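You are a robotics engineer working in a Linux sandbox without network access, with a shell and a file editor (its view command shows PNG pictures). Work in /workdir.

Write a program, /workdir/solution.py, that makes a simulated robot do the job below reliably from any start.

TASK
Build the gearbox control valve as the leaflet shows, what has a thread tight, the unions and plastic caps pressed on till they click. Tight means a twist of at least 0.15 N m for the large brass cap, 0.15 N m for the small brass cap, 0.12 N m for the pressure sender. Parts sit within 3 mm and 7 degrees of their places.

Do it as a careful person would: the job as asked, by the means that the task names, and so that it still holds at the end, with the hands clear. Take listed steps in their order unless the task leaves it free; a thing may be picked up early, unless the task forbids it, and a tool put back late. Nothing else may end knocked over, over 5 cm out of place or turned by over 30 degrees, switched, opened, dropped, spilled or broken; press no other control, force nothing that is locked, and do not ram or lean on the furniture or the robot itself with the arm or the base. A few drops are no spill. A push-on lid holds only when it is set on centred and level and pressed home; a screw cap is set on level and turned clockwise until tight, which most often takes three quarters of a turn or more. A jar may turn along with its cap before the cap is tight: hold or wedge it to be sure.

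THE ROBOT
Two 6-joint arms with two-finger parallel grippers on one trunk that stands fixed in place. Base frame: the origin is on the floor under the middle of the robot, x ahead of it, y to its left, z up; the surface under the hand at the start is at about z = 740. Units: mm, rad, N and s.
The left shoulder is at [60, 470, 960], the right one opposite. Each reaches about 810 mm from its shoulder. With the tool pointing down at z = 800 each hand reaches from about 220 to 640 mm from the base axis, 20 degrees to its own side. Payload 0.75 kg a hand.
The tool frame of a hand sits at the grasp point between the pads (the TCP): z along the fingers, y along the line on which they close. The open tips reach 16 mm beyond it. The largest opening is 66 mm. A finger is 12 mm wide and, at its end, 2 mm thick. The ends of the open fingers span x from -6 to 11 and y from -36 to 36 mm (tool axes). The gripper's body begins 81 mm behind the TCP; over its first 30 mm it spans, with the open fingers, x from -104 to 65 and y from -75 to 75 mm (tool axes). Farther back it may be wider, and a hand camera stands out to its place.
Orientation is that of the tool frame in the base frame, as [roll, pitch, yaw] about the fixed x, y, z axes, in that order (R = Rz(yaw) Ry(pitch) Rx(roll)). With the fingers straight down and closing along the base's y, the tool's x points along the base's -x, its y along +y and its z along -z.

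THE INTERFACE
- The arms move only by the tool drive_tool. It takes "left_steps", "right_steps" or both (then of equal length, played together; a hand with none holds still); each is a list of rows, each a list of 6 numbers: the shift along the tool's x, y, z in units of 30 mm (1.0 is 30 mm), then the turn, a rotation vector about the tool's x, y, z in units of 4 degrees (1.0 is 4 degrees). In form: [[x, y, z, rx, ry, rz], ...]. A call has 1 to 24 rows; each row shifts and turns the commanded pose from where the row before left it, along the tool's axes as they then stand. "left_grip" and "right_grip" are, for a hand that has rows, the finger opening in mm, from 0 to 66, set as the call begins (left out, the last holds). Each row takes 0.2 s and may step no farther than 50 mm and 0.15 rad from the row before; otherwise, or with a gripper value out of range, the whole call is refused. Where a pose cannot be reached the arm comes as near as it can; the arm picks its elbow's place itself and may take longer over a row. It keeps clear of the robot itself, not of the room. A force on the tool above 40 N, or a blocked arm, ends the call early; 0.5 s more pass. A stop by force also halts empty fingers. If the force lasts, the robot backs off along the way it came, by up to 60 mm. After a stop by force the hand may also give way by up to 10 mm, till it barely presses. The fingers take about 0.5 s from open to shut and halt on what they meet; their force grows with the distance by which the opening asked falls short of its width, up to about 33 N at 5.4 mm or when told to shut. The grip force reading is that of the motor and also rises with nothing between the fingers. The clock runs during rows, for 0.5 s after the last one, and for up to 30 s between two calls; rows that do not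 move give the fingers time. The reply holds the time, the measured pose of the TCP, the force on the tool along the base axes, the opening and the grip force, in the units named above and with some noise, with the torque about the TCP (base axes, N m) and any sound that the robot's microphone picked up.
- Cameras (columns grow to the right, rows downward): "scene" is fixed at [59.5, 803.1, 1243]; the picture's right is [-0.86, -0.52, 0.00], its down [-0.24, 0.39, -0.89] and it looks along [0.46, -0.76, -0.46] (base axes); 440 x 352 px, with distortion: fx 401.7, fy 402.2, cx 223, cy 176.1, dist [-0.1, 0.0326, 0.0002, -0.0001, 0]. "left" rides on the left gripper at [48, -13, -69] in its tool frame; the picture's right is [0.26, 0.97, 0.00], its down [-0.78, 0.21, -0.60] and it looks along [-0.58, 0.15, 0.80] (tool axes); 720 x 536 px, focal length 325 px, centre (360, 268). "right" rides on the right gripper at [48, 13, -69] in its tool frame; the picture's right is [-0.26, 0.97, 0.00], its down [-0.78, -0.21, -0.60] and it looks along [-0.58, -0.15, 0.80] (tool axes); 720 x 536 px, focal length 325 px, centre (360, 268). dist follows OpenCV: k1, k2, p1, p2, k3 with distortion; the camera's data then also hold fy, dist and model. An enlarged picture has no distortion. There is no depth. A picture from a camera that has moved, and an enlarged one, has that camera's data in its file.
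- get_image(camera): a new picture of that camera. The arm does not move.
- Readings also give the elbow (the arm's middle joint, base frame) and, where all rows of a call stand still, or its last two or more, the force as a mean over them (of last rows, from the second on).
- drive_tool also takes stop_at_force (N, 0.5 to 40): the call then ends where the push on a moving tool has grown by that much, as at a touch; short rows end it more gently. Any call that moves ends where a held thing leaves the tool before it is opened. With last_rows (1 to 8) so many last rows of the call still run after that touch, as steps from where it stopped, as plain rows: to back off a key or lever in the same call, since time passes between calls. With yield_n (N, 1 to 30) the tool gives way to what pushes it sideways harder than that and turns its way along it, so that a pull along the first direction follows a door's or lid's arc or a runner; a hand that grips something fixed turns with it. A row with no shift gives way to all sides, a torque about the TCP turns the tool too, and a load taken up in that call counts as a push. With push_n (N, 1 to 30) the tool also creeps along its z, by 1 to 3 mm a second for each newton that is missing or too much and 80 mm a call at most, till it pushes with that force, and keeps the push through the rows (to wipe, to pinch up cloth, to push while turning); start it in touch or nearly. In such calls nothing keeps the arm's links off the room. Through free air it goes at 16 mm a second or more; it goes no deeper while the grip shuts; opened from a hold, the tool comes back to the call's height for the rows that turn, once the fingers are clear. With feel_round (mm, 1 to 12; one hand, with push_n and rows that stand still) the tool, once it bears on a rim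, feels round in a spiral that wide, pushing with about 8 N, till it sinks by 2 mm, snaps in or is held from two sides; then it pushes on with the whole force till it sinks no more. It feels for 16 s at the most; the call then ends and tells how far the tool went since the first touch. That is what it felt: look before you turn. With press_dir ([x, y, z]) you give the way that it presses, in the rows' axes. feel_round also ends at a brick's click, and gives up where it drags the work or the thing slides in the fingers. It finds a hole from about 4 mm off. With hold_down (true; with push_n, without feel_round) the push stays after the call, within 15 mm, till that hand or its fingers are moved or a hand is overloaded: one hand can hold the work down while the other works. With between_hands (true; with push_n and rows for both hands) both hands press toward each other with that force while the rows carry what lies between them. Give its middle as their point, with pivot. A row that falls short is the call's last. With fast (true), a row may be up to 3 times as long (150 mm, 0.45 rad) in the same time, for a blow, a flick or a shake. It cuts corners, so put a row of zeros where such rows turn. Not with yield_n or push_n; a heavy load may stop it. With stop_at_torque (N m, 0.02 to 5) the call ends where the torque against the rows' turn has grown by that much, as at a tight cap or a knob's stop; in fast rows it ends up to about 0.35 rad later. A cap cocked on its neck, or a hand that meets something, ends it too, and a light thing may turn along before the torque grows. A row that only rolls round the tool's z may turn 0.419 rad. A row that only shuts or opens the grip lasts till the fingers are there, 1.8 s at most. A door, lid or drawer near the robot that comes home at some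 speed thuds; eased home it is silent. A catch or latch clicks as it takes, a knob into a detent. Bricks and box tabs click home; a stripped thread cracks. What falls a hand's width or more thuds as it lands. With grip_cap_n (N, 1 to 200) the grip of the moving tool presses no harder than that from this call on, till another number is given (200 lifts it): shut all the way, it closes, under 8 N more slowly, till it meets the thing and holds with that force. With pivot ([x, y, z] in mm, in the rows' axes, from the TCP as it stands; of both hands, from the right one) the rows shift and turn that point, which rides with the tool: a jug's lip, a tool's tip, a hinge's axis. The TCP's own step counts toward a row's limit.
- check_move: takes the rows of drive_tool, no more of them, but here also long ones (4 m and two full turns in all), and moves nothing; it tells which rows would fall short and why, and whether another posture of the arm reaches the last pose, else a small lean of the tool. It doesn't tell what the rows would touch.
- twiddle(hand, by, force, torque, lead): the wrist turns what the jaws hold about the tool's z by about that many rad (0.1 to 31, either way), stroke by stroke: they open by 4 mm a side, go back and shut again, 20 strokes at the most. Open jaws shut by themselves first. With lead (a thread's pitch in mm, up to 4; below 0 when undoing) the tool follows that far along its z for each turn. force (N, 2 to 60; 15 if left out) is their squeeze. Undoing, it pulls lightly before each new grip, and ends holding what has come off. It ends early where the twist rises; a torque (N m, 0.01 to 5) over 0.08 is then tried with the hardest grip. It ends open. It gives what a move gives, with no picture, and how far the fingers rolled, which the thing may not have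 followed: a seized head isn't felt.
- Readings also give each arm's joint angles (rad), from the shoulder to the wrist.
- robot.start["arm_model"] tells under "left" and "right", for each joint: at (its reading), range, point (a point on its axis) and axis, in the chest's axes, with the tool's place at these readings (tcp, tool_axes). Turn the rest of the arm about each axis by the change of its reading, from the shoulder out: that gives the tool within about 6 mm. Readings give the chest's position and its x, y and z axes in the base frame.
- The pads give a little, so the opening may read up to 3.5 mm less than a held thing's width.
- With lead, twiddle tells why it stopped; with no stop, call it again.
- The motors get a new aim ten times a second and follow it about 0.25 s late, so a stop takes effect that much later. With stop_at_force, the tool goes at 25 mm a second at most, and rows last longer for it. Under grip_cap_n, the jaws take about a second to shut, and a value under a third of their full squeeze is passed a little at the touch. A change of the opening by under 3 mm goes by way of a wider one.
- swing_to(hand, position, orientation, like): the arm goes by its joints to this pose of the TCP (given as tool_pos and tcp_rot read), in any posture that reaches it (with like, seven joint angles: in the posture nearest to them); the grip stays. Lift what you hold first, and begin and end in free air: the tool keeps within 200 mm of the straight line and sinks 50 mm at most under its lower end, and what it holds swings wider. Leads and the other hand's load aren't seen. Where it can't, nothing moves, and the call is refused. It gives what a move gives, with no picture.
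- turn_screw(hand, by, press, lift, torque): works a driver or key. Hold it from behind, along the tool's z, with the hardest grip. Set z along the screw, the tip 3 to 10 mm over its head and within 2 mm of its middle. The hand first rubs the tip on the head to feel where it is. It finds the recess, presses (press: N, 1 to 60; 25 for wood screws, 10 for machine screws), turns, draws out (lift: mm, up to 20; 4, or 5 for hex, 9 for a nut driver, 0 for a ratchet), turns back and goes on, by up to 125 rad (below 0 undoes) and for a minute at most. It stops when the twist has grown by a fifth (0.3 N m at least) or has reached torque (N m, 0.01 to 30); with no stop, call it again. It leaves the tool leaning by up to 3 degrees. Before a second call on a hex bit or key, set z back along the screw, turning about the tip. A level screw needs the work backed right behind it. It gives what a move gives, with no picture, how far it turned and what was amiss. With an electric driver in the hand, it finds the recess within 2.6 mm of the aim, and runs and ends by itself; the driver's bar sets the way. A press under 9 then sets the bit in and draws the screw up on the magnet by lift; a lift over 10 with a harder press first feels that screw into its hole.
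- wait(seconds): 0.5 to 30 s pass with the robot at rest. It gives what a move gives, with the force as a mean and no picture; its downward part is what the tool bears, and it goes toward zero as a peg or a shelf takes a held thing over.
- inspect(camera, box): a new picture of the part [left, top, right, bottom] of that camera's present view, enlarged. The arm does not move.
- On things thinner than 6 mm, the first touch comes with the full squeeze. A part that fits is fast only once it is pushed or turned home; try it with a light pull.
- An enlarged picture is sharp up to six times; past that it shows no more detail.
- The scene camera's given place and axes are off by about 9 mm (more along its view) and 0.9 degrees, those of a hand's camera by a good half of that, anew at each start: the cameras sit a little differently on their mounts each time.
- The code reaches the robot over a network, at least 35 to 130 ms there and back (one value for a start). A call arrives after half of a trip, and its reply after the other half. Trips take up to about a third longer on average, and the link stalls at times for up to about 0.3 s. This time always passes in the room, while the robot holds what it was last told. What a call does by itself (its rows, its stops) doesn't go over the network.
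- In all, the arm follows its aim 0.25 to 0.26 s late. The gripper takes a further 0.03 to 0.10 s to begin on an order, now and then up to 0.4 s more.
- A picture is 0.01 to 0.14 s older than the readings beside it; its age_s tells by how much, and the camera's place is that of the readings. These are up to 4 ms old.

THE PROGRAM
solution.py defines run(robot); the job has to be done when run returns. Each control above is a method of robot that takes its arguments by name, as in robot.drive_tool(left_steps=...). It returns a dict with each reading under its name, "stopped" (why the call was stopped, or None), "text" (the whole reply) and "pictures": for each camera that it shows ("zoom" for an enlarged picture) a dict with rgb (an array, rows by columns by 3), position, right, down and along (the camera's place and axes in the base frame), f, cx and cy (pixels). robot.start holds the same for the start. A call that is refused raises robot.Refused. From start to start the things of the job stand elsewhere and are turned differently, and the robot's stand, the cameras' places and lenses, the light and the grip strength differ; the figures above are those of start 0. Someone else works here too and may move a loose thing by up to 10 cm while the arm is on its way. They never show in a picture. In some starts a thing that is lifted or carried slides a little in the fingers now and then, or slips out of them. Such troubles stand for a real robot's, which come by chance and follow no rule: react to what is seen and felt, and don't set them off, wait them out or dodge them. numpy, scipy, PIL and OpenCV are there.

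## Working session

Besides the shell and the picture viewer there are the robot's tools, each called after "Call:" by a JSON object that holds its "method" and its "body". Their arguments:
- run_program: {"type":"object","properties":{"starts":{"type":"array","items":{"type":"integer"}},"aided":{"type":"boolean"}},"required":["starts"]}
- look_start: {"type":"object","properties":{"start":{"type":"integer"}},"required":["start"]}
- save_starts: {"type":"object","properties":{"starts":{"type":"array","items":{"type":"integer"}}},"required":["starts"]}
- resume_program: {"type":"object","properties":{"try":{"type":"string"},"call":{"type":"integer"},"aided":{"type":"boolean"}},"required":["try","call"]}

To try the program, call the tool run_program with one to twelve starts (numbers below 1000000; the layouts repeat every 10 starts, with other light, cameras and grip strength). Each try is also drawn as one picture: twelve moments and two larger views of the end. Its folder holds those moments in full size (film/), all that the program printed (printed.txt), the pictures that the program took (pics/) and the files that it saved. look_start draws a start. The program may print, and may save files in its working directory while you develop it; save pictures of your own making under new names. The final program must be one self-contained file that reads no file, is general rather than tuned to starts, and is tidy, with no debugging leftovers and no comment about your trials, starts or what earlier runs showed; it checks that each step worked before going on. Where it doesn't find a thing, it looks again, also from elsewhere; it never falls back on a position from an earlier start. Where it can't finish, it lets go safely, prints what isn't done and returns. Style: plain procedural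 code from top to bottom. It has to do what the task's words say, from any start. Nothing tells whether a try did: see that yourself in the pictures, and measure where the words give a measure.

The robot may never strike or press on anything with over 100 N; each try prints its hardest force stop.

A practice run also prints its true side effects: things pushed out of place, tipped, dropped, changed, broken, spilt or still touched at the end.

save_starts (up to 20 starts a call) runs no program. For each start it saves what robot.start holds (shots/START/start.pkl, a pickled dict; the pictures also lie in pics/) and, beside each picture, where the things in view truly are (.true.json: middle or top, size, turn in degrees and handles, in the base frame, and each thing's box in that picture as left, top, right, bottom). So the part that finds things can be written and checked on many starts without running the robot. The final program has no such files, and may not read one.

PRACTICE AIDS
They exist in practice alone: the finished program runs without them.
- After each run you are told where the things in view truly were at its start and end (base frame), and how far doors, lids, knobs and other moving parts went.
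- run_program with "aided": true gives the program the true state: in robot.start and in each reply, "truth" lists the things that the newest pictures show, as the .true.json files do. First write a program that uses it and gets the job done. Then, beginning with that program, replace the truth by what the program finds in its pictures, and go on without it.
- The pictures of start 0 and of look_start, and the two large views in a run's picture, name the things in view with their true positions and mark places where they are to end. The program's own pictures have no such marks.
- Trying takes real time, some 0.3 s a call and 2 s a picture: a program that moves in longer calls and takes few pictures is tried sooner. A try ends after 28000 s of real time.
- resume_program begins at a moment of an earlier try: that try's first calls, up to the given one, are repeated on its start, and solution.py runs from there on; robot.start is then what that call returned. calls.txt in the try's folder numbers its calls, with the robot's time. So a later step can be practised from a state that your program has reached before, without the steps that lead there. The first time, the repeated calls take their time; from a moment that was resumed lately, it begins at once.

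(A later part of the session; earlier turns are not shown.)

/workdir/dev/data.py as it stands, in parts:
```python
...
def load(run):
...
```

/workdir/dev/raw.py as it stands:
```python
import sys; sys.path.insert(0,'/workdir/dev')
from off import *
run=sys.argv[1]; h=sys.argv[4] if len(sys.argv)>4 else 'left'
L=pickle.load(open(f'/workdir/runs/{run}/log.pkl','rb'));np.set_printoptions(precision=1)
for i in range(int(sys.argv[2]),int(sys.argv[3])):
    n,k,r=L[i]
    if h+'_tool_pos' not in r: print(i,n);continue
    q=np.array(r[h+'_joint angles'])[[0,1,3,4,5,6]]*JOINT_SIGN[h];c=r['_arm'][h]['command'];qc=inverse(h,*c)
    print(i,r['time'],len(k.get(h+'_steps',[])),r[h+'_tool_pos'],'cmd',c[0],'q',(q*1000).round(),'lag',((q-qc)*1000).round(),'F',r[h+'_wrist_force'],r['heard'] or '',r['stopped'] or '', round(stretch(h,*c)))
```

```bash
cd /workdir && sed -i "s/r\['heard'\]/r.get('heard')/" dev/raw.py; python3 dev/raw.py 020_start5 94 130
```

```text
94 169.6 2 [534.6, 35.3, 833.0] cmd [532.1  35.8 824.4] q [-792. 1100.  536.  175. 1258. -559.] lag [  2. -10.  -5.   4.   1.  -1.] F [-0.4, 0.3, 7.0]   597
95 170.6 2 [534.7, 35.2, 833.0] cmd [530.7  36.2 821.3] q [-792. 1107.  522.  173. 1269. -557.] lag [  2.  -8. -18.   6.   8.   1.] F [-9.3, 11.0, 5.2]   597
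96 171.6 2 [534.8, 35.1, 833.0] cmd [530.7  36.1 821. ] q [-792. 1107.  520.  171. 1269. -557.] lag [  2. -15.  -6.   5.  -2.  -0.] F [-6.1, 7.4, 7.0]   598
97 172.5 2 [534.8, 35.0, 833.0] cmd [530.7  36.1 821. ] q [-792. 1107.  520.  171. 1269. -557.] lag [  2. -16.  -5.   5.  -4.  -0.] F [-5.7, 7.0, 6.1]   598
98 173.5 2 [537.3, 32.1, 841.2] cmd [537.9  32.  861.2] q [-792. 1121.  468.  169. 1295. -555.] lag [  0.  58. -52.  -2.  23.   2.] F [-4.4, 4.1, -1.6]   598
99 175.4 6 [542.1, 26.3, 866.8] cmd [539.3  28.6 849.9] q [-794. 1183.  264.  166. 1408. -534.] lag [  1.  -0. -50.  -4.  24.  -1.] F [-5.6, 6.6, 2.9]   605
100 get_image
101 177.3 6 [542.3, 29.1, 852.3] cmd [542.5  29.2 864.5] q [-791. 1157.  360.  166. 1347. -541.] lag [ -1.  43. -49.  -3.  22.   5.] F [-8.2, 7.3, 0.3]   602
102 178.1 1 [541.4, 30.0, 843.4] cmd [543.8  26.5 870.3] q [-791. 1166.  374.  166. 1339. -545.] lag [ 1. 35. 16. -2. -9.  1.] F [5.5, -4.2, -0.2]   604
103 178.9 1 [539.0, 31.3, 832.8] cmd [541.9  27.3 868.1] q [-791. 1152.  433.  169. 1300. -555.] lag [ 2. 55.  0. -1. -8. -1.] F [10.4, -11.2, 1.5]   602
104 179.9 2 [538.0, 31.9, 832.7] cmd [534.9  34.2 827.2] q [-792. 1150.  438.  173. 1304. -548.] lag [  1.  -9.   4.   3. -18.   0.] F [-6.3, 6.0, 12.7]   602
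105 180.9 2 [537.9, 31.8, 832.5] cmd [533.5  34.6 824. ] q [-794. 1155.  428.  175. 1311. -548.] lag [ -1.  -5. -12.   9. -10.   1.] F [-5.4, 5.4, 13.7]   601
106 181.9 2 [537.9, 31.8, 832.4] cmd [532.2  34.8 820.8] q [-794. 1164.  412.  175. 1321. -548.] lag [ -1.  -5. -20.  14.  -8.   0.] F [-5.9, 4.8, 15.1]   602
107 182.9 2 [537.7, 31.9, 832.3] cmd [532.1  34.8 820.4] q [-794. 1157.  426.  175. 1312. -546.] lag [ -1. -20.  10.  14. -27.   1.] F [6.7, -7.2, 18.6]   602
108 183.9 2 [537.6, 31.9, 832.3] cmd [532.1  34.8 820.2] q [-794. 1155.  428.  175. 1312. -546.] lag [ -1. -15.  -3.  14. -18.   2.] F [6.9, -6.2, 18.5]   602
109 184.9 2 [536.4, 33.3, 832.5] cmd [540.7  28.8 860.8] q [-794. 1129.  480.  176. 1286. -546.] lag [  0.  18.  52.   1. -30.  -0.] F [10.5, -10.1, 2.5]   602
110 185.9 2 [535.7, 34.1, 834.7] cmd [540.8  28.5 864.8] q [-794. 1126.  478.  176. 1295. -545.] lag [  0.   8.  77.   2. -41.  -3.] F [-5.6, 5.8, -1.3]   603
111 187.0 2 [538.4, 31.5, 849.8] cmd [540.1  27.  868.8] q [-794. 1136.  408.  175. 1339. -541.] lag [  3.   4.  50.   1. -24.  -1.] F [-9.4, 8.7, -0.8]   604
112 188.6 5 [536.4, 33.0, 832.3] cmd [540.8  31.3 849.5] q [-794. 1162.  410.  173. 1335. -538.] lag [ -4. -22.  96.   7. -52.  -6.] F [-7.5, 5.8, 1.9]   605
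113 get_image
114 190.0 3 [539.3, 30.9, 844.3] cmd [541.2  30.2 863.7] q [-789. 1169.  358.  157. 1361. -532.] lag [ -1.  66. -74.  -4.  43.  13.] F [4.4, -4.6, -0.6]   602
115 190.8 1 [536.7, 33.3, 832.5] cmd [541.4  30.2 864.3] q [-789. 1155.  424.  157. 1325. -538.] lag [-2. 50. -2. -1.  3.  5.] F [10.0, -9.8, -0.1]   602
116 191.7 1 [535.5, 34.7, 832.4] cmd [539.5  31.9 862.9] q [-789. 1124.  487.  157. 1290. -543.] lag [-2. 51. -7. -3.  4.  6.] F [10.8, -11.8, 0.4]   599
117 192.5 1 [533.7, 36.6, 830.9] cmd [538.2  32.8 861.6] q [-787. 1105.  529.  159. 1271. -546.] lag [ 1. 49. -2. -2.  5.  7.] F [10.8, -9.9, 0.6]   597
118 193.5 2 [533.6, 36.5, 830.6] cmd [533.2  35.8 825.4] q [-791. 1093.  557.  169. 1250. -559.] lag [  0. -21.  28.   4. -14.  -6.] F [-9.8, 9.5, 9.3]   597
119 194.5 2 [533.7, 36.4, 830.5] cmd [531.6  36.4 822.1] q [-791. 1089.  562.  169. 1243. -560.] lag [  0. -15.   3.   7.  -2.  -5.] F [5.2, -4.4, 15.7]   596
120 195.5 2 [533.6, 36.4, 830.4] cmd [530.2  36.8 819.1] q [-791. 1091.  562.  169. 1244. -560.] lag [  0. -14.  -5.  11.   2.  -4.] F [-9.8, 10.6, 12.8]   595
121 196.5 2 [533.6, 36.4, 830.4] cmd [530.1  36.9 818.8] q [-791. 1091.  560.  169. 1246. -560.] lag [  0. -15.  -6.  11.   3.  -4.] F [-8.1, 8.6, 13.5]   596
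122 197.5 2 [533.7, 36.4, 830.4] cmd [530.1  36.9 818.8] q [-791. 1091.  560.  168. 1246. -560.] lag [  0. -15.  -4.  10.   2.  -4.] F [-9.2, 7.9, 12.5]   596
123 get_image
124 198.4 1 [533.4, 36.5, 830.7] cmd [533.8  35.9 844.5] q [-784. 1068.  606.  147. 1210. -457.] lag [ -4.  28. -10.  14.  -1. -13.] F [9.6, -8.6, 7.5]   593
125 199.3 1 [533.3, 36.6, 830.6] cmd [534.   36.2 844.4] q [-775. 1049.  644.  119. 1178. -340.] lag [ -3.  25.  -4.  11.  -6. -12.] F [8.4, -9.5, 6.2]   590
126 200.1 1 [533.3, 36.7, 830.5] cmd [534.2  36.6 844.3] q [-766. 1038.  663.   87. 1159. -218.] lag [-2. 25. -7.  5. -5. -9.] F [9.3, -9.8, 5.7]   589
127 201.0 1 [533.2, 36.7, 830.4] cmd [534.5  36.9 844.2] q [-759. 1031.  677.   61. 1148. -101.] lag [ -4.  25.  -6.   8.  -4. -13.] F [8.5, -8.5, 4.8]   588
128 201.8 1 [533.3, 36.8, 830.2] cmd [534.8  37.3 844.1] q [-750. 1030.  682.   31. 1143.   21.] lag [ -4.  27.  -6.   6.  -4. -13.] F [6.6, -7.6, 2.2]   588
129 202.6 1 [533.4, 36.8, 829.8] cmd [532.2  40.2 820.2] q [-742. 1030.  681.   -0. 1143.  143.] lag [ -5. -18.   7.   4. -12. -13.] F [0.4, -1.5, 10.8]   589
```

```bash
cd /workdir
python3 - <<'E'
import pickle
L=pickle.load(open('/workdir/runs/020_start4/log.pkl','rb'))
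print(repr(L[1139][2]['heard']), repr(L[1047][2]['heard']))
print(L[1139][2]['text'][-700:])
E
cat runs/020_start0/printed.txt | tail; grep -n "block seen" runs/020_start*/dev.txt | awk '{print $(NF-1), $NF}' | tr '\n' ';'
```

```text
'snap, pop' 'snap'
ft_wrist_force: [-10.2, 8.7, 5.6]
left_wrist_torque: [-0.05, -0.18, 0.0]
left_width: 16.6
left_grasp_force: 20.9
left_joint angles: [0.689, 1.021, 0.0, 0.695, 0.072, 1.185, 0.028]
left_elbow: [281.3, 288.7, 1064.9]
right_tool_pos: [319.7, -303.6, 899.5]
right_tcp_rot: [3.11, -0.031, -2.719]
right_wrist_force: [1.2, 0.7, -1.9]
right_wrist_torque: [-0.03, 0.04, 0.05]
right_width: 29.5
right_grasp_force: 0.1
right_joint angles: [0.546, 0.003, 0.0, 2.133, 0.042, 1.033, 0.103]
right_elbow: [113.2, -438.4, 1259.5]
left joints allow a turn about the tool's z of: [2.967, -2.967]
chest position: [-0.2, 0.1, 960.0]
chest axes: [[1.0, 0.0, 0.0001], [0.0, 1.0, 0.0], [-0.0001, 0.0, 1.0]]
heard: snap, pop
0.88 142;0.81 103;0.87 112;0.82 108;0.88 115;0.86 114;0.9 117;0.87 114;0.87 117;0.86 114;0.89 153;0.83 87;0.85 90;0.93 66;0.16 19;0.83 95;0.88 103;0.93 104;0.94 215;0.95 214;0.97 157;0.98 167;0.97 125;0.92 139;0.88 85;0.99 106;0.52 51;0.88 92;0.5 38;0.92 69;0.86 119;0.81 118;0.88 107;0.87 90;0.88 84;0.76 58;0.87 60;0.92 44;0.93 131;0.91 129;0.93 122;0.92 120;0.95 124;0.95 124;0.94 123;0.97 128;0.97 127;0.97 126;0.95 124;0.92 130;0.96 134;0.95 135;0.97 138;0.95 91;0.97 95;0.92 89;1.0 71;0.92 66;0.95 72;0.98 65;0.93 52;0.94 50;
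```

```bash
cd /workdir && ls -la . src dev && cat build.sh && wc -l src/*.py && cat src/10_arm.py
```

```text
.:
total 7420
drwxr-xr-x 10 agent agent    4096 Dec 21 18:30 .
drwxr-xr-x 22 root  root     4096 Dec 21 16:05 ..
drwxr-xr-x  2 agent agent    4096 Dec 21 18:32 __pycache__
-rwxr-xr-x  1 agent agent     295 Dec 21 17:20 build.sh
drwxr-xr-x  2 agent agent    4096 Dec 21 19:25 dev
-rw-r--r--  1 agent agent 2538239 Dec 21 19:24 m.png
-rw-r--r--  1 agent agent 2830440 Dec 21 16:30 m2.png
-rw-r--r--  1 agent agent 2099196 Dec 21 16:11 m_scene.png
-rw-r--r--  1 agent agent     511 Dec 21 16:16 mont.py
drwxr-xr-x  2 agent agent    4096 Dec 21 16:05 pics
drwxr-xr-x 31 agent agent    4096 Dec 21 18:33 runs
drwxr-xr-x 22 agent agent    4096 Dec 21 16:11 shots
-rw-r--r--  1 agent agent   62462 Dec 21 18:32 solution.py
drwxr-xr-x  2 agent agent    4096 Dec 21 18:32 src
drwxr-xr-x  2 agent agent    4096 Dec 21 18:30 src_old1
drwxr-xr-x  3 agent agent    4096 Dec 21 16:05 start0
-rw-r--r--  1 agent agent    1213 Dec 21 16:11 tab.py

dev:
total 277648
drwxr-xr-x  2 agent agent      4096 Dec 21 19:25 .
drwxr-xr-x 10 agent agent      4096 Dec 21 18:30 ..
-rw-r--r--  1 agent agent       517 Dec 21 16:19 an1.py
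-rw-r--r--  1 agent agent      1498 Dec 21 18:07 an10.py
-rw-r--r--  1 agent agent       776 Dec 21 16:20 an2.py
-rw-r--r--  1 agent agent       821 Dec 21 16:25 an3.py
-rw-r--r--  1 agent agent      2102 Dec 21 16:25 an4.py
-rw-r--r--  1 agent agent       468 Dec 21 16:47 an5.py
-rw-r--r--  1 agent agent      1129 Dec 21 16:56 an6.py
-rw-r--r--  1 agent agent      1213 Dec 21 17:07 an7.py
-rw-r--r--  1 agent agent      1616 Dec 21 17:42 an8.py
-rw-r--r--  1 agent agent       731 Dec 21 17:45 an9.py
-rw-r--r--  1 agent agent    328231 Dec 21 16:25 ba1.pkl
-rw-r--r--  1 agent agent      3587 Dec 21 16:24 ba1.py
-rw-r--r--  1 agent agent    125218 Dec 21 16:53 ba2.pkl
-rw-r--r--  1 agent agent      2325 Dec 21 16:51 ba2.py
-rw-r--r--  1 agent agent       827 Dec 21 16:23 data.py
-rw-r--r--  1 agent agent      4165 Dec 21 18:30 devlib.py
-rw-r--r--  1 agent agent      1253 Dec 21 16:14 e1.py
-rw-r--r--  1 agent agent      1050 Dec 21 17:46 e10.py
-rw-r--r--  1 agent agent      1507 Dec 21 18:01 e11.py
-rw-r--r--  1 agent agent      3527 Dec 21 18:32 e12.py
-rw-r--r--  1 agent agent       503 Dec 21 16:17 e2.py
-rw-r--r--  1 agent agent      1689 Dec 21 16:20 e3.py
-rw-r--r--  1 agent agent      1096 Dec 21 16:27 e4.py
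-rw-r--r--  1 agent agent      1519 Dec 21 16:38 e5.py
-rw-r--r--  1 agent agent       893 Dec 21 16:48 e6.py
-rw-r--r--  1 agent agent      3887 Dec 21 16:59 e7.py
-rw-r--r--  1 agent agent      1514 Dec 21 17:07 e8.py
-rw-r--r--  1 agent agent      3434 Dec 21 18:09 e9.py
-rw-r--r--  1 agent agent      2892 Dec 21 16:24 edge.py
-rw-r--r--  1 agent agent      1136 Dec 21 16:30 fing1.py
-rw-r--r--  1 agent agent      3502 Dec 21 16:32 fing2.py
-rw-r--r--  1 agent agent       980 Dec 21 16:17 fk.py
-rw-r--r--  1 agent agent      1501 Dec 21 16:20 kin.py
-rw-r--r--  1 agent agent      2415 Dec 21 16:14 lib0.py
-rw-r--r--  1 agent agent      1382 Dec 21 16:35 off.py
-rw-r--r--  1 agent agent      1211 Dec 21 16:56 prof1.py
-rw-r--r--  1 agent agent       643 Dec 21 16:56 prof2.py
-rw-r--r--  1 agent agent       654 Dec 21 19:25 raw.py
-rw-r--r--  1 agent agent      1455 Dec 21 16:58 reach.py
-rw-r--r--  1 agent agent      1007 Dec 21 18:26 reach2.py
-rw-r--r--  1 agent agent       900 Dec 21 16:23 rect.py
-rw-r--r--  1 agent agent      1561 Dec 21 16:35 t1.py
-rw-r--r--  1 agent agent 283670674 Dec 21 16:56 zoom.pkl

src:
total 72
drwxr-xr-x  2 agent agent  4096 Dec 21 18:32 .
drwxr-xr-x 10 agent agent  4096 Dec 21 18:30 ..
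-rw-r--r--  1 agent agent 14180 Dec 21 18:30 10_arm.py
-rw-r--r--  1 agent agent 18989 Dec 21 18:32 20_see.py
-rw-r--r--  1 agent agent  3678 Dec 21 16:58 30_survey.py
-rw-r--r--  1 agent agent  6440 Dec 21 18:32 40_parts.py
-rw-r--r--  1 agent agent  5734 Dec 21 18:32 50_handle.py
-rw-r--r--  1 agent agent  5749 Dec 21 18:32 60_mount.py
#!/bin/bash
# build.sh [experiment]   (lines ending in #DEV are dropped from the final program)
cd /workdir
if [ -z "$1" ]; then cat src/*.py | grep -v '#DEV$' > solution.py; else cat src/[1-8]*.py dev/devlib.py dev/$1.py > solution.py; fi
python3 -m py_compile solution.py && wc -l solution.py
  329 src/10_arm.py
  363 src/20_see.py
   71 src/30_survey.py
   98 src/40_parts.py
  131 src/50_handle.py
  102 src/60_mount.py
 1094 total
"""Builds the gearbox control valve.

Units are mm, rad and N, except where a name says degrees. Poses are (position, rotation matrix) in the
base frame. The joint readings are off by some degrees, so both arms first calibrate themselves on the
valve block, the two boards and their own fingertips; all later poses are true ones.
"""
import cv2
import numpy as np
from scipy.optimize import least_squares
from scipy.spatial.transform import Rotation

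HANDS = ("left", "right")
UP = np.array([0.0, 0.0, 1.0])
TABLE_Z = 740.0


class Trouble(Exception):
    """A step did not work."""


# ---------------------------------------------------------------- arm geometry

SHOULDER = {"left": np.array([60.0, 470.0, 960.0]), "right": np.array([60.0, -470.0, 960.0])}
UPPER_ARM, FOREARM, HAND_LENGTH = np.array([59.55, 0.0, 300.0]), 300.0, 199.8
JOINT_SIGN = {"left": np.array([-1, 1, 1, -1, 1, -1]), "right": np.ones(6)}
JOINT_STIFFNESS = np.array([43, 265, 227, 10.4, 37, 10.4])  # N m per rad
FULL_REACH = 592.0
ARM = {}


def rot_z(angle):
    c, s = np.cos(angle), np.sin(angle)
    return np.array([[c, -s, 0], [s, c, 0], [0, 0, 1.0]])


def rot_y(angle):
    c, s = np.cos(angle), np.sin(angle)
    return np.array([[c, 0, s], [0, 1.0, 0], [-s, 0, c]])


def rot(vector):
    return cv2.Rodrigues(np.asarray(vector, float))[0]


def rot_vector(R):
    return Rotation.from_matrix(R).as_rotvec()


def raised(pose, height):
    return pose[0] + height * UP, pose[1]


def leaning(yaw, lean):
    """Fingers down, but leaning so that they point away along yaw (both in degrees)."""
    return rot_z(np.radians(yaw)) @ rot_y(-np.radians(lean)) @ np.diag([-1.0, 1.0, -1.0])


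def bearing(hand, point):
    """Direction from the shoulder to a point, in degrees."""
    return np.degrees(np.arctan2(point[1] - SHOULDER[hand][1], point[0] - SHOULDER[hand][0]))


def forward(hand, q):
    upper = rot_z(q[0]) @ rot_y(q[1])
    fore = upper @ rot_y(q[2])
    R = fore @ rot_z(q[3]) @ rot_y(q[4]) @ rot_z(q[5])
    return SHOULDER[hand] + upper @ UPPER_ARM + fore[:, 2] * FOREARM + R[:, 2] * HAND_LENGTH, R


def jacobian(hand, q):
    upper = rot_z(q[0]) @ rot_y(q[1])
    fore = upper @ rot_y(q[2])
    rolled = fore @ rot_z(q[3])
    along = (rolled @ rot_y(q[4]))[:, 2]
    wrist = along * HAND_LENGTH
    elbow = wrist + fore[:, 2] * FOREARM
    shoulder = elbow + upper @ UPPER_ARM
    axes = np.array([UP, upper[:, 1], upper[:, 1], fore[:, 2], rolled[:, 1], along])
    return np.vstack([np.cross(axes, [shoulder, shoulder, elbow, wrist, wrist, wrist]).T, axes.T])


def stretch(hand, p, R):
    """Distance from the shoulder to the wrist."""
    return np.linalg.norm(p - R[:, 2] * HAND_LENGTH - SHOULDER[hand])


def inverse(hand, p, R):
    wrist = p - R[:, 2] * HAND_LENGTH - SHOULDER[hand]
    upper, kink = np.linalg.norm(UPPER_ARM), np.arctan2(UPPER_ARM[0], UPPER_ARM[2])
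    bend = np.arccos(np.clip((wrist @ wrist - upper**2 - FOREARM**2) / (2 * upper * FOREARM), -1, 0.993))
    base = np.arctan2(wrist[1], wrist[0])
    lift = np.arctan2(np.hypot(wrist[0], wrist[1]), wrist[2]) - kink
    lift -= np.arctan2(FOREARM * np.sin(bend), upper + FOREARM * np.cos(bend))
    M = (rot_z(base) @ rot_y(lift + bend + kink)).T @ R
    return np.array([base, lift, bend + kink, np.arctan2(M[1, 2], M[0, 2]), np.arccos(np.clip(M[2, 2], -1, 1)),
                     np.arctan2(M[2, 1], -M[2, 0])])


def gravity_load(q):
    """Rough torque of the arm's own weight on each joint, in N m."""
    upper, fore = q[1] + 0.196, q[1] + q[2]
    outward = np.sin(fore) * np.cos(q[4]) + np.cos(fore) * np.sin(q[4]) * np.cos(q[3])
    pitch = np.cos(fore) * np.sin(q[4]) + np.sin(fore) * np.cos(q[4]) * np.cos(q[3])
    elbow = 3.7 * np.sin(fore) + 0.8 * outward
    return np.array([0, 6.0 * np.sin(upper) + elbow, elbow, -0.8 * np.sin(fore) * np.sin(q[4]) * np.sin(q[3]), 0.8 * pitch, 0])


def true_joints(q, errors):
    """errors: 6 joint offsets, 6 sags per N m, then the camera mount's turn and shift."""
    return q + errors[:6] + errors[6:12] * gravity_load(q)


def true_pose(hand, q=None):
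    return forward(hand, true_joints(ARM[hand]["q"] if q is None else q, ARM[hand]["errors"]))


def joints_for(hand, p, R):
    """The joint readings at which the tool truly has this pose."""
    wanted = q = inverse(hand, p, R)
    for _ in range(3):
        q = q + wanted - true_joints(q, ARM[hand]["errors"])
    return q


def refined_joints(hand, q, pose, trust):
    """Joint angles near q that agree with a read pose, which has more digits."""
    p, R = forward(hand, q)
    weight = np.array([16, 16, 16, 1500, 1500, 1500])
    miss = np.r_[pose[0] - p, rot_vector(pose[1] @ R.T)] * weight
    A = np.vstack([jacobian(hand, q) * weight[:, None], np.eye(6) * trust])
    return q + np.linalg.lstsq(A, np.r_[miss, np.zeros(6)], rcond=None)[0]


def note_readings(reply):
    for hand in HANDS:
        q = np.array(reply[hand + "_joint angles"])[[0, 1, 3, 4, 5, 6]] * JOINT_SIGN[hand]
        pose = np.array(reply[hand + "_tool_pos"]), Rotation.from_euler("xyz", reply[hand + "_tcp_rot"]).as_matrix()
        ARM[hand].update(q=refined_joints(hand, q, pose, 2500), width=reply[hand + "_width"])


def awkwardness(hand, p, R):
    """Above 0 where the arm is overstretched or its wrist nearly straight or twisted far round."""
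    q = inverse(hand, p, R)
    return max((stretch(hand, p, R) - FULL_REACH) / 50, 0.33 - q[4], abs(q[3]) - 2.0, abs(q[5]) - 2.7)


# ---------------------------------------------------------------- moving

def begin_arms(start):
    for hand in HANDS:
        p, R = forward(hand, np.array(start["arm_model"][hand]["at"])[[0, 1, 3, 4, 5, 6]] * JOINT_SIGN[hand])
        picture = start["pictures"][hand]
        ARM[hand] = {"errors": np.zeros(18), "command": (p, R), "heading": np.zeros(6),
                     "mount": (R.T @ (picture["position"] - p), R.T @ camera_axes(picture))}
    note_readings(start)


def joint_lag(q, heading):
    """Friction keeps each joint behind its command, by an amount that depends on the way it is going."""
    load = gravity_load(q)[1]
    lag = -heading * np.array([2.5, 0, 5.5, 1.5, 2.5, 2.5])
    lag[1] = np.interp(heading[1], [-1, 1], [4.2 * load - 2, 1.5 * load - 19])
    return lag / 1000


def drive(robot, hand, rows, grip=None, **options):
    if grip is not None:
        options[hand + "_grip"] = float(np.clip(grip, 0, 66))
    for first in range(0, len(rows), 24):
        reply = robot.drive_tool(**{hand + "_steps": rows[first:first + 24]}, **options)
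        note_readings(reply)
        if reply["stopped"]:
            break
    if reply["stopped"]:
        ARM[hand]["command"] = forward(hand, ARM[hand]["q"])
    ARM[hand]["force"], ARM[hand]["torque"] = np.array(reply[hand + "_wrist_force"]), np.array(reply[hand + "_wrist_torque"])
    return reply


def send(robot, hand, commands, rest=1, **options):
    """Drives through a list of commanded poses."""
    p, R = ARM[hand]["command"]
    rows = []
    for p_next, R_next in commands:
        turn = rot_vector(R.T @ R_next)
        parts = int(max(np.linalg.norm(p_next - p) / 48, np.linalg.norm(turn) / 0.14)) + 1
        shift = (p_next - p) / parts
        for _ in range(parts):
            rows.append((R.T @ shift / 30).tolist() + (np.degrees(turn) / parts / 4).tolist())
            R = R @ rot(turn / parts)
        p = p_next
    ARM[hand]["command"] = p, R
    return drive(robot, hand, rows + [[0.0] * 6] * rest, **options)


def point_jacobian(hand, q, point):
    q = true_joints(q, ARM[hand]["errors"])
    J = jacobian(hand, q)
    J[:3] += np.cross(J[3:].T, forward(hand, q)[1] @ point).T
    return J


def follow(robot, hand, path, press=None, **options):
    """Moves through a list of joint readings. press is (point of the tool, downward force) for a move in contact.
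    In free air, what is missed at the end corrects the next move."""
    arm = ARM[hand]
    last, commands = arm["q"].copy(), []
    for q in path:
        moves = np.abs(q - last) > np.array([0.5, 1.5, 2, 3, 3, 3]) / 1000
        arm["heading"] = np.where(moves, np.sign(q - last), arm["heading"])
        last[moves] = q[moves]
        beyond = 0 if press is None else -press[1] * point_jacobian(hand, q, press[0])[2] / 1000 / JOINT_STIFFNESS
        commands.append(forward(hand, q - joint_lag(q, arm["heading"]) + beyond))
    reply = send(robot, hand, commands, **options)
    if press is None:
        if reply["stopped"]:
            raise Trouble(f"the {hand} arm was stopped: {reply['stopped']}")
        (p, R), (p_meant, R_meant) = forward(hand, arm["q"]), forward(hand, path[-1])
        arm["command"] = arm["command"][0] + 0.7 * (p - p_meant), rot(0.6 * rot_vector(R @ R_meant.T)) @ arm["command"][1]
    return reply


def line(hand, start, end, step=20.0):
    turn = rot_vector(start[1].T @ end[1])
    count = int(max(np.linalg.norm(end[0] - start[0]) / step, np.linalg.norm(turn) / 0.09)) + 1
    return [joints_for(hand, start[0] + (end[0] - start[0]) * k / count, start[1] @ rot(turn * k / count)) for k in range(1, count + 1)]


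def move(robot, hand, pose, step=20.0, **options):
    """A straight line to a true pose."""
    return follow(robot, hand, line(hand, true_pose(hand), pose, step), **options)


def travel(robot, hand, pose, height=0.0, **options):
    """A long way to a true pose: up to a height, across by turning the joints evenly, and down."""
    start = true_pose(hand)
    first, last = [(np.r_[p[:2], max(p[2], height)], R) for p, R in (start, pose)]
    path = line(hand, start, first) if first[0][2] > start[0][2] + 3 else [ARM[hand]["q"]]
    q_first, q_last = path[-1], joints_for(hand, *last)
    count = int(max(np.linalg.norm(last[0] - first[0]) / 36, np.abs(q_last - q_first).max() / 0.11)) + 2
    for share in np.linspace(0, 1, count + 1)[1:]:
        p, R = true_pose(hand, q_first + (q_last - q_first) * share)
        path.append(joints_for(hand, np.r_[p[:2], max(p[2], min(first[0][2], last[0][2]))], R))
    if last[0][2] > pose[0][2]:
        path += line(hand, last, pose)
    return follow(robot, hand, path, **options)


def place_of(hand, point):
    p, R = true_pose(hand)
    return p + R @ point


def arm_axes(hand, point):
    """Columns: away from the shoulder, across the arm, up."""
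    return rot_z(np.radians(bearing(hand, point)))


def steer(robot, hand, point, goal, step, slope=0.0):
    """One step of a point of the tool up or down, toward a line that rises from a goal and leans outward by slope.
    The step is a pure shift, since every small turn of the tool upsets its place by a millimetre."""
    arm, axes = ARM[hand], arm_axes(hand, goal)
    out, across, height = axes.T @ (place_of(hand, point) - goal)
    sideways = -0.6 * across
    if abs(across) > 0.4 and np.sign(sideways) != arm["heading"][0]:
        arm["heading"][0] = np.sign(sideways)
        sideways += 1.4 * np.sign(sideways)
    outward = slope * step - (0.5 if slope else 0.15) * (out - slope * height)
    p, R = arm["command"]
    rows = 1 + int(abs(step) / 3)
    send(robot, hand, [(p + axes @ [outward, sideways, step] * k / rows, R) for k in range(1, rows + 1)], rest=0)


def lower(robot, hand, point, goal, slope=0.0, beyond=0.0):
    """Lets a point of the tool down to a goal, or a little beyond it, in small steps. False if it comes to bear first."""
    behind = 0.0
    for _ in range(int((place_of(hand, point)[2] - goal[2]) / 2) + 8):
        height = place_of(hand, point)[2] - goal[2] + beyond
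        if height < 0.5:
            return True
        step = min(2.2, height + 0.6)
        steer(robot, hand, point, goal, -step, slope)
        behind = 0.7 * behind + step - (height - (place_of(hand, point)[2] - goal[2] + beyond))
        trace('lower', arm_axes(hand, goal).T @ (place_of(hand, point) - goal), ARM[hand]['force'][2], round(behind, 1), lags(hand)) #DEV
        if behind > 2.5 and ARM[hand]["force"][2] > 3.5:
            break
    return False


def lift(robot, hand, point, height):
    """Draws a point of the tool straight up in small steps. False if it is held back."""
    start = place_of(hand, point)
    bear(robot, hand, point, raised(true_pose(hand), 3), -0.1)
    for _ in range(int(height / 4) + 6):
        trace('lift', arm_axes(hand, start).T @ (place_of(hand, point) - start), ARM[hand]['force'][2]) #DEV
        if place_of(hand, point)[2] > start[2] + height:
            return True
        if ARM[hand]["force"][2] < -12:
            break
        steer(robot, hand, point, start, 4.0)
    return False


def bear(robot, hand, point, pose, force, **options):
    """In contact, heads for a pose close by and presses down with a point of the tool.
    The elbow keeps still, as the friction would upset the force; the wrist makes up for it."""
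    arm = ARM[hand]
    J, weight = point_jacobian(hand, arm["q"], point), np.array([1, 1, 1, 60, 60, 60])
    miss = np.r_[pose[0] + pose[1] @ point - place_of(hand, point), rot_vector(pose[1] @ true_pose(hand)[1].T)]
    change = np.linalg.lstsq(J * weight[:, None] * [1, 1, 0, 1, 1, 1], miss * weight, rcond=None)[0]
    arm["heading"] = np.array([0, np.sign(force), 0, 0, 0, 0.0])
    q = arm["q"] + change - joint_lag(arm["q"], arm["heading"]) - force * J[2] / 1000 / JOINT_STIFFNESS
    return send(robot, hand, [forward(hand, q)], **options)


def sink(robot, hand, point, pose, force):
    """Presses the tool down toward a pose with no more than about that force. Returns the height that is left."""
    push, resting, goal = 0.1, 0, pose[0] + pose[1] @ point
    height = place_of(hand, point)[2] - goal[2]
    for _ in range(30):
        if height < 0.7 or resting == 2:
            break
        bear(robot, hand, point, raised(pose, max(height - 2.5, 0)), push)
        fallen = height - (place_of(hand, point)[2] - goal[2])
        height -= fallen
        trace('sink', arm_axes(hand, goal).T @ (place_of(hand, point) - goal), 'push %.1f' % push, ARM[hand]['force'][2], lags(hand)) #DEV
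        resting = resting + 1 if fallen < 0.3 and push >= force else 0
        push = np.clip(push + (1 + force / 8 if fallen < 1 else min(3 - fallen, 0) / 2), 0.1, force)
    return height
```

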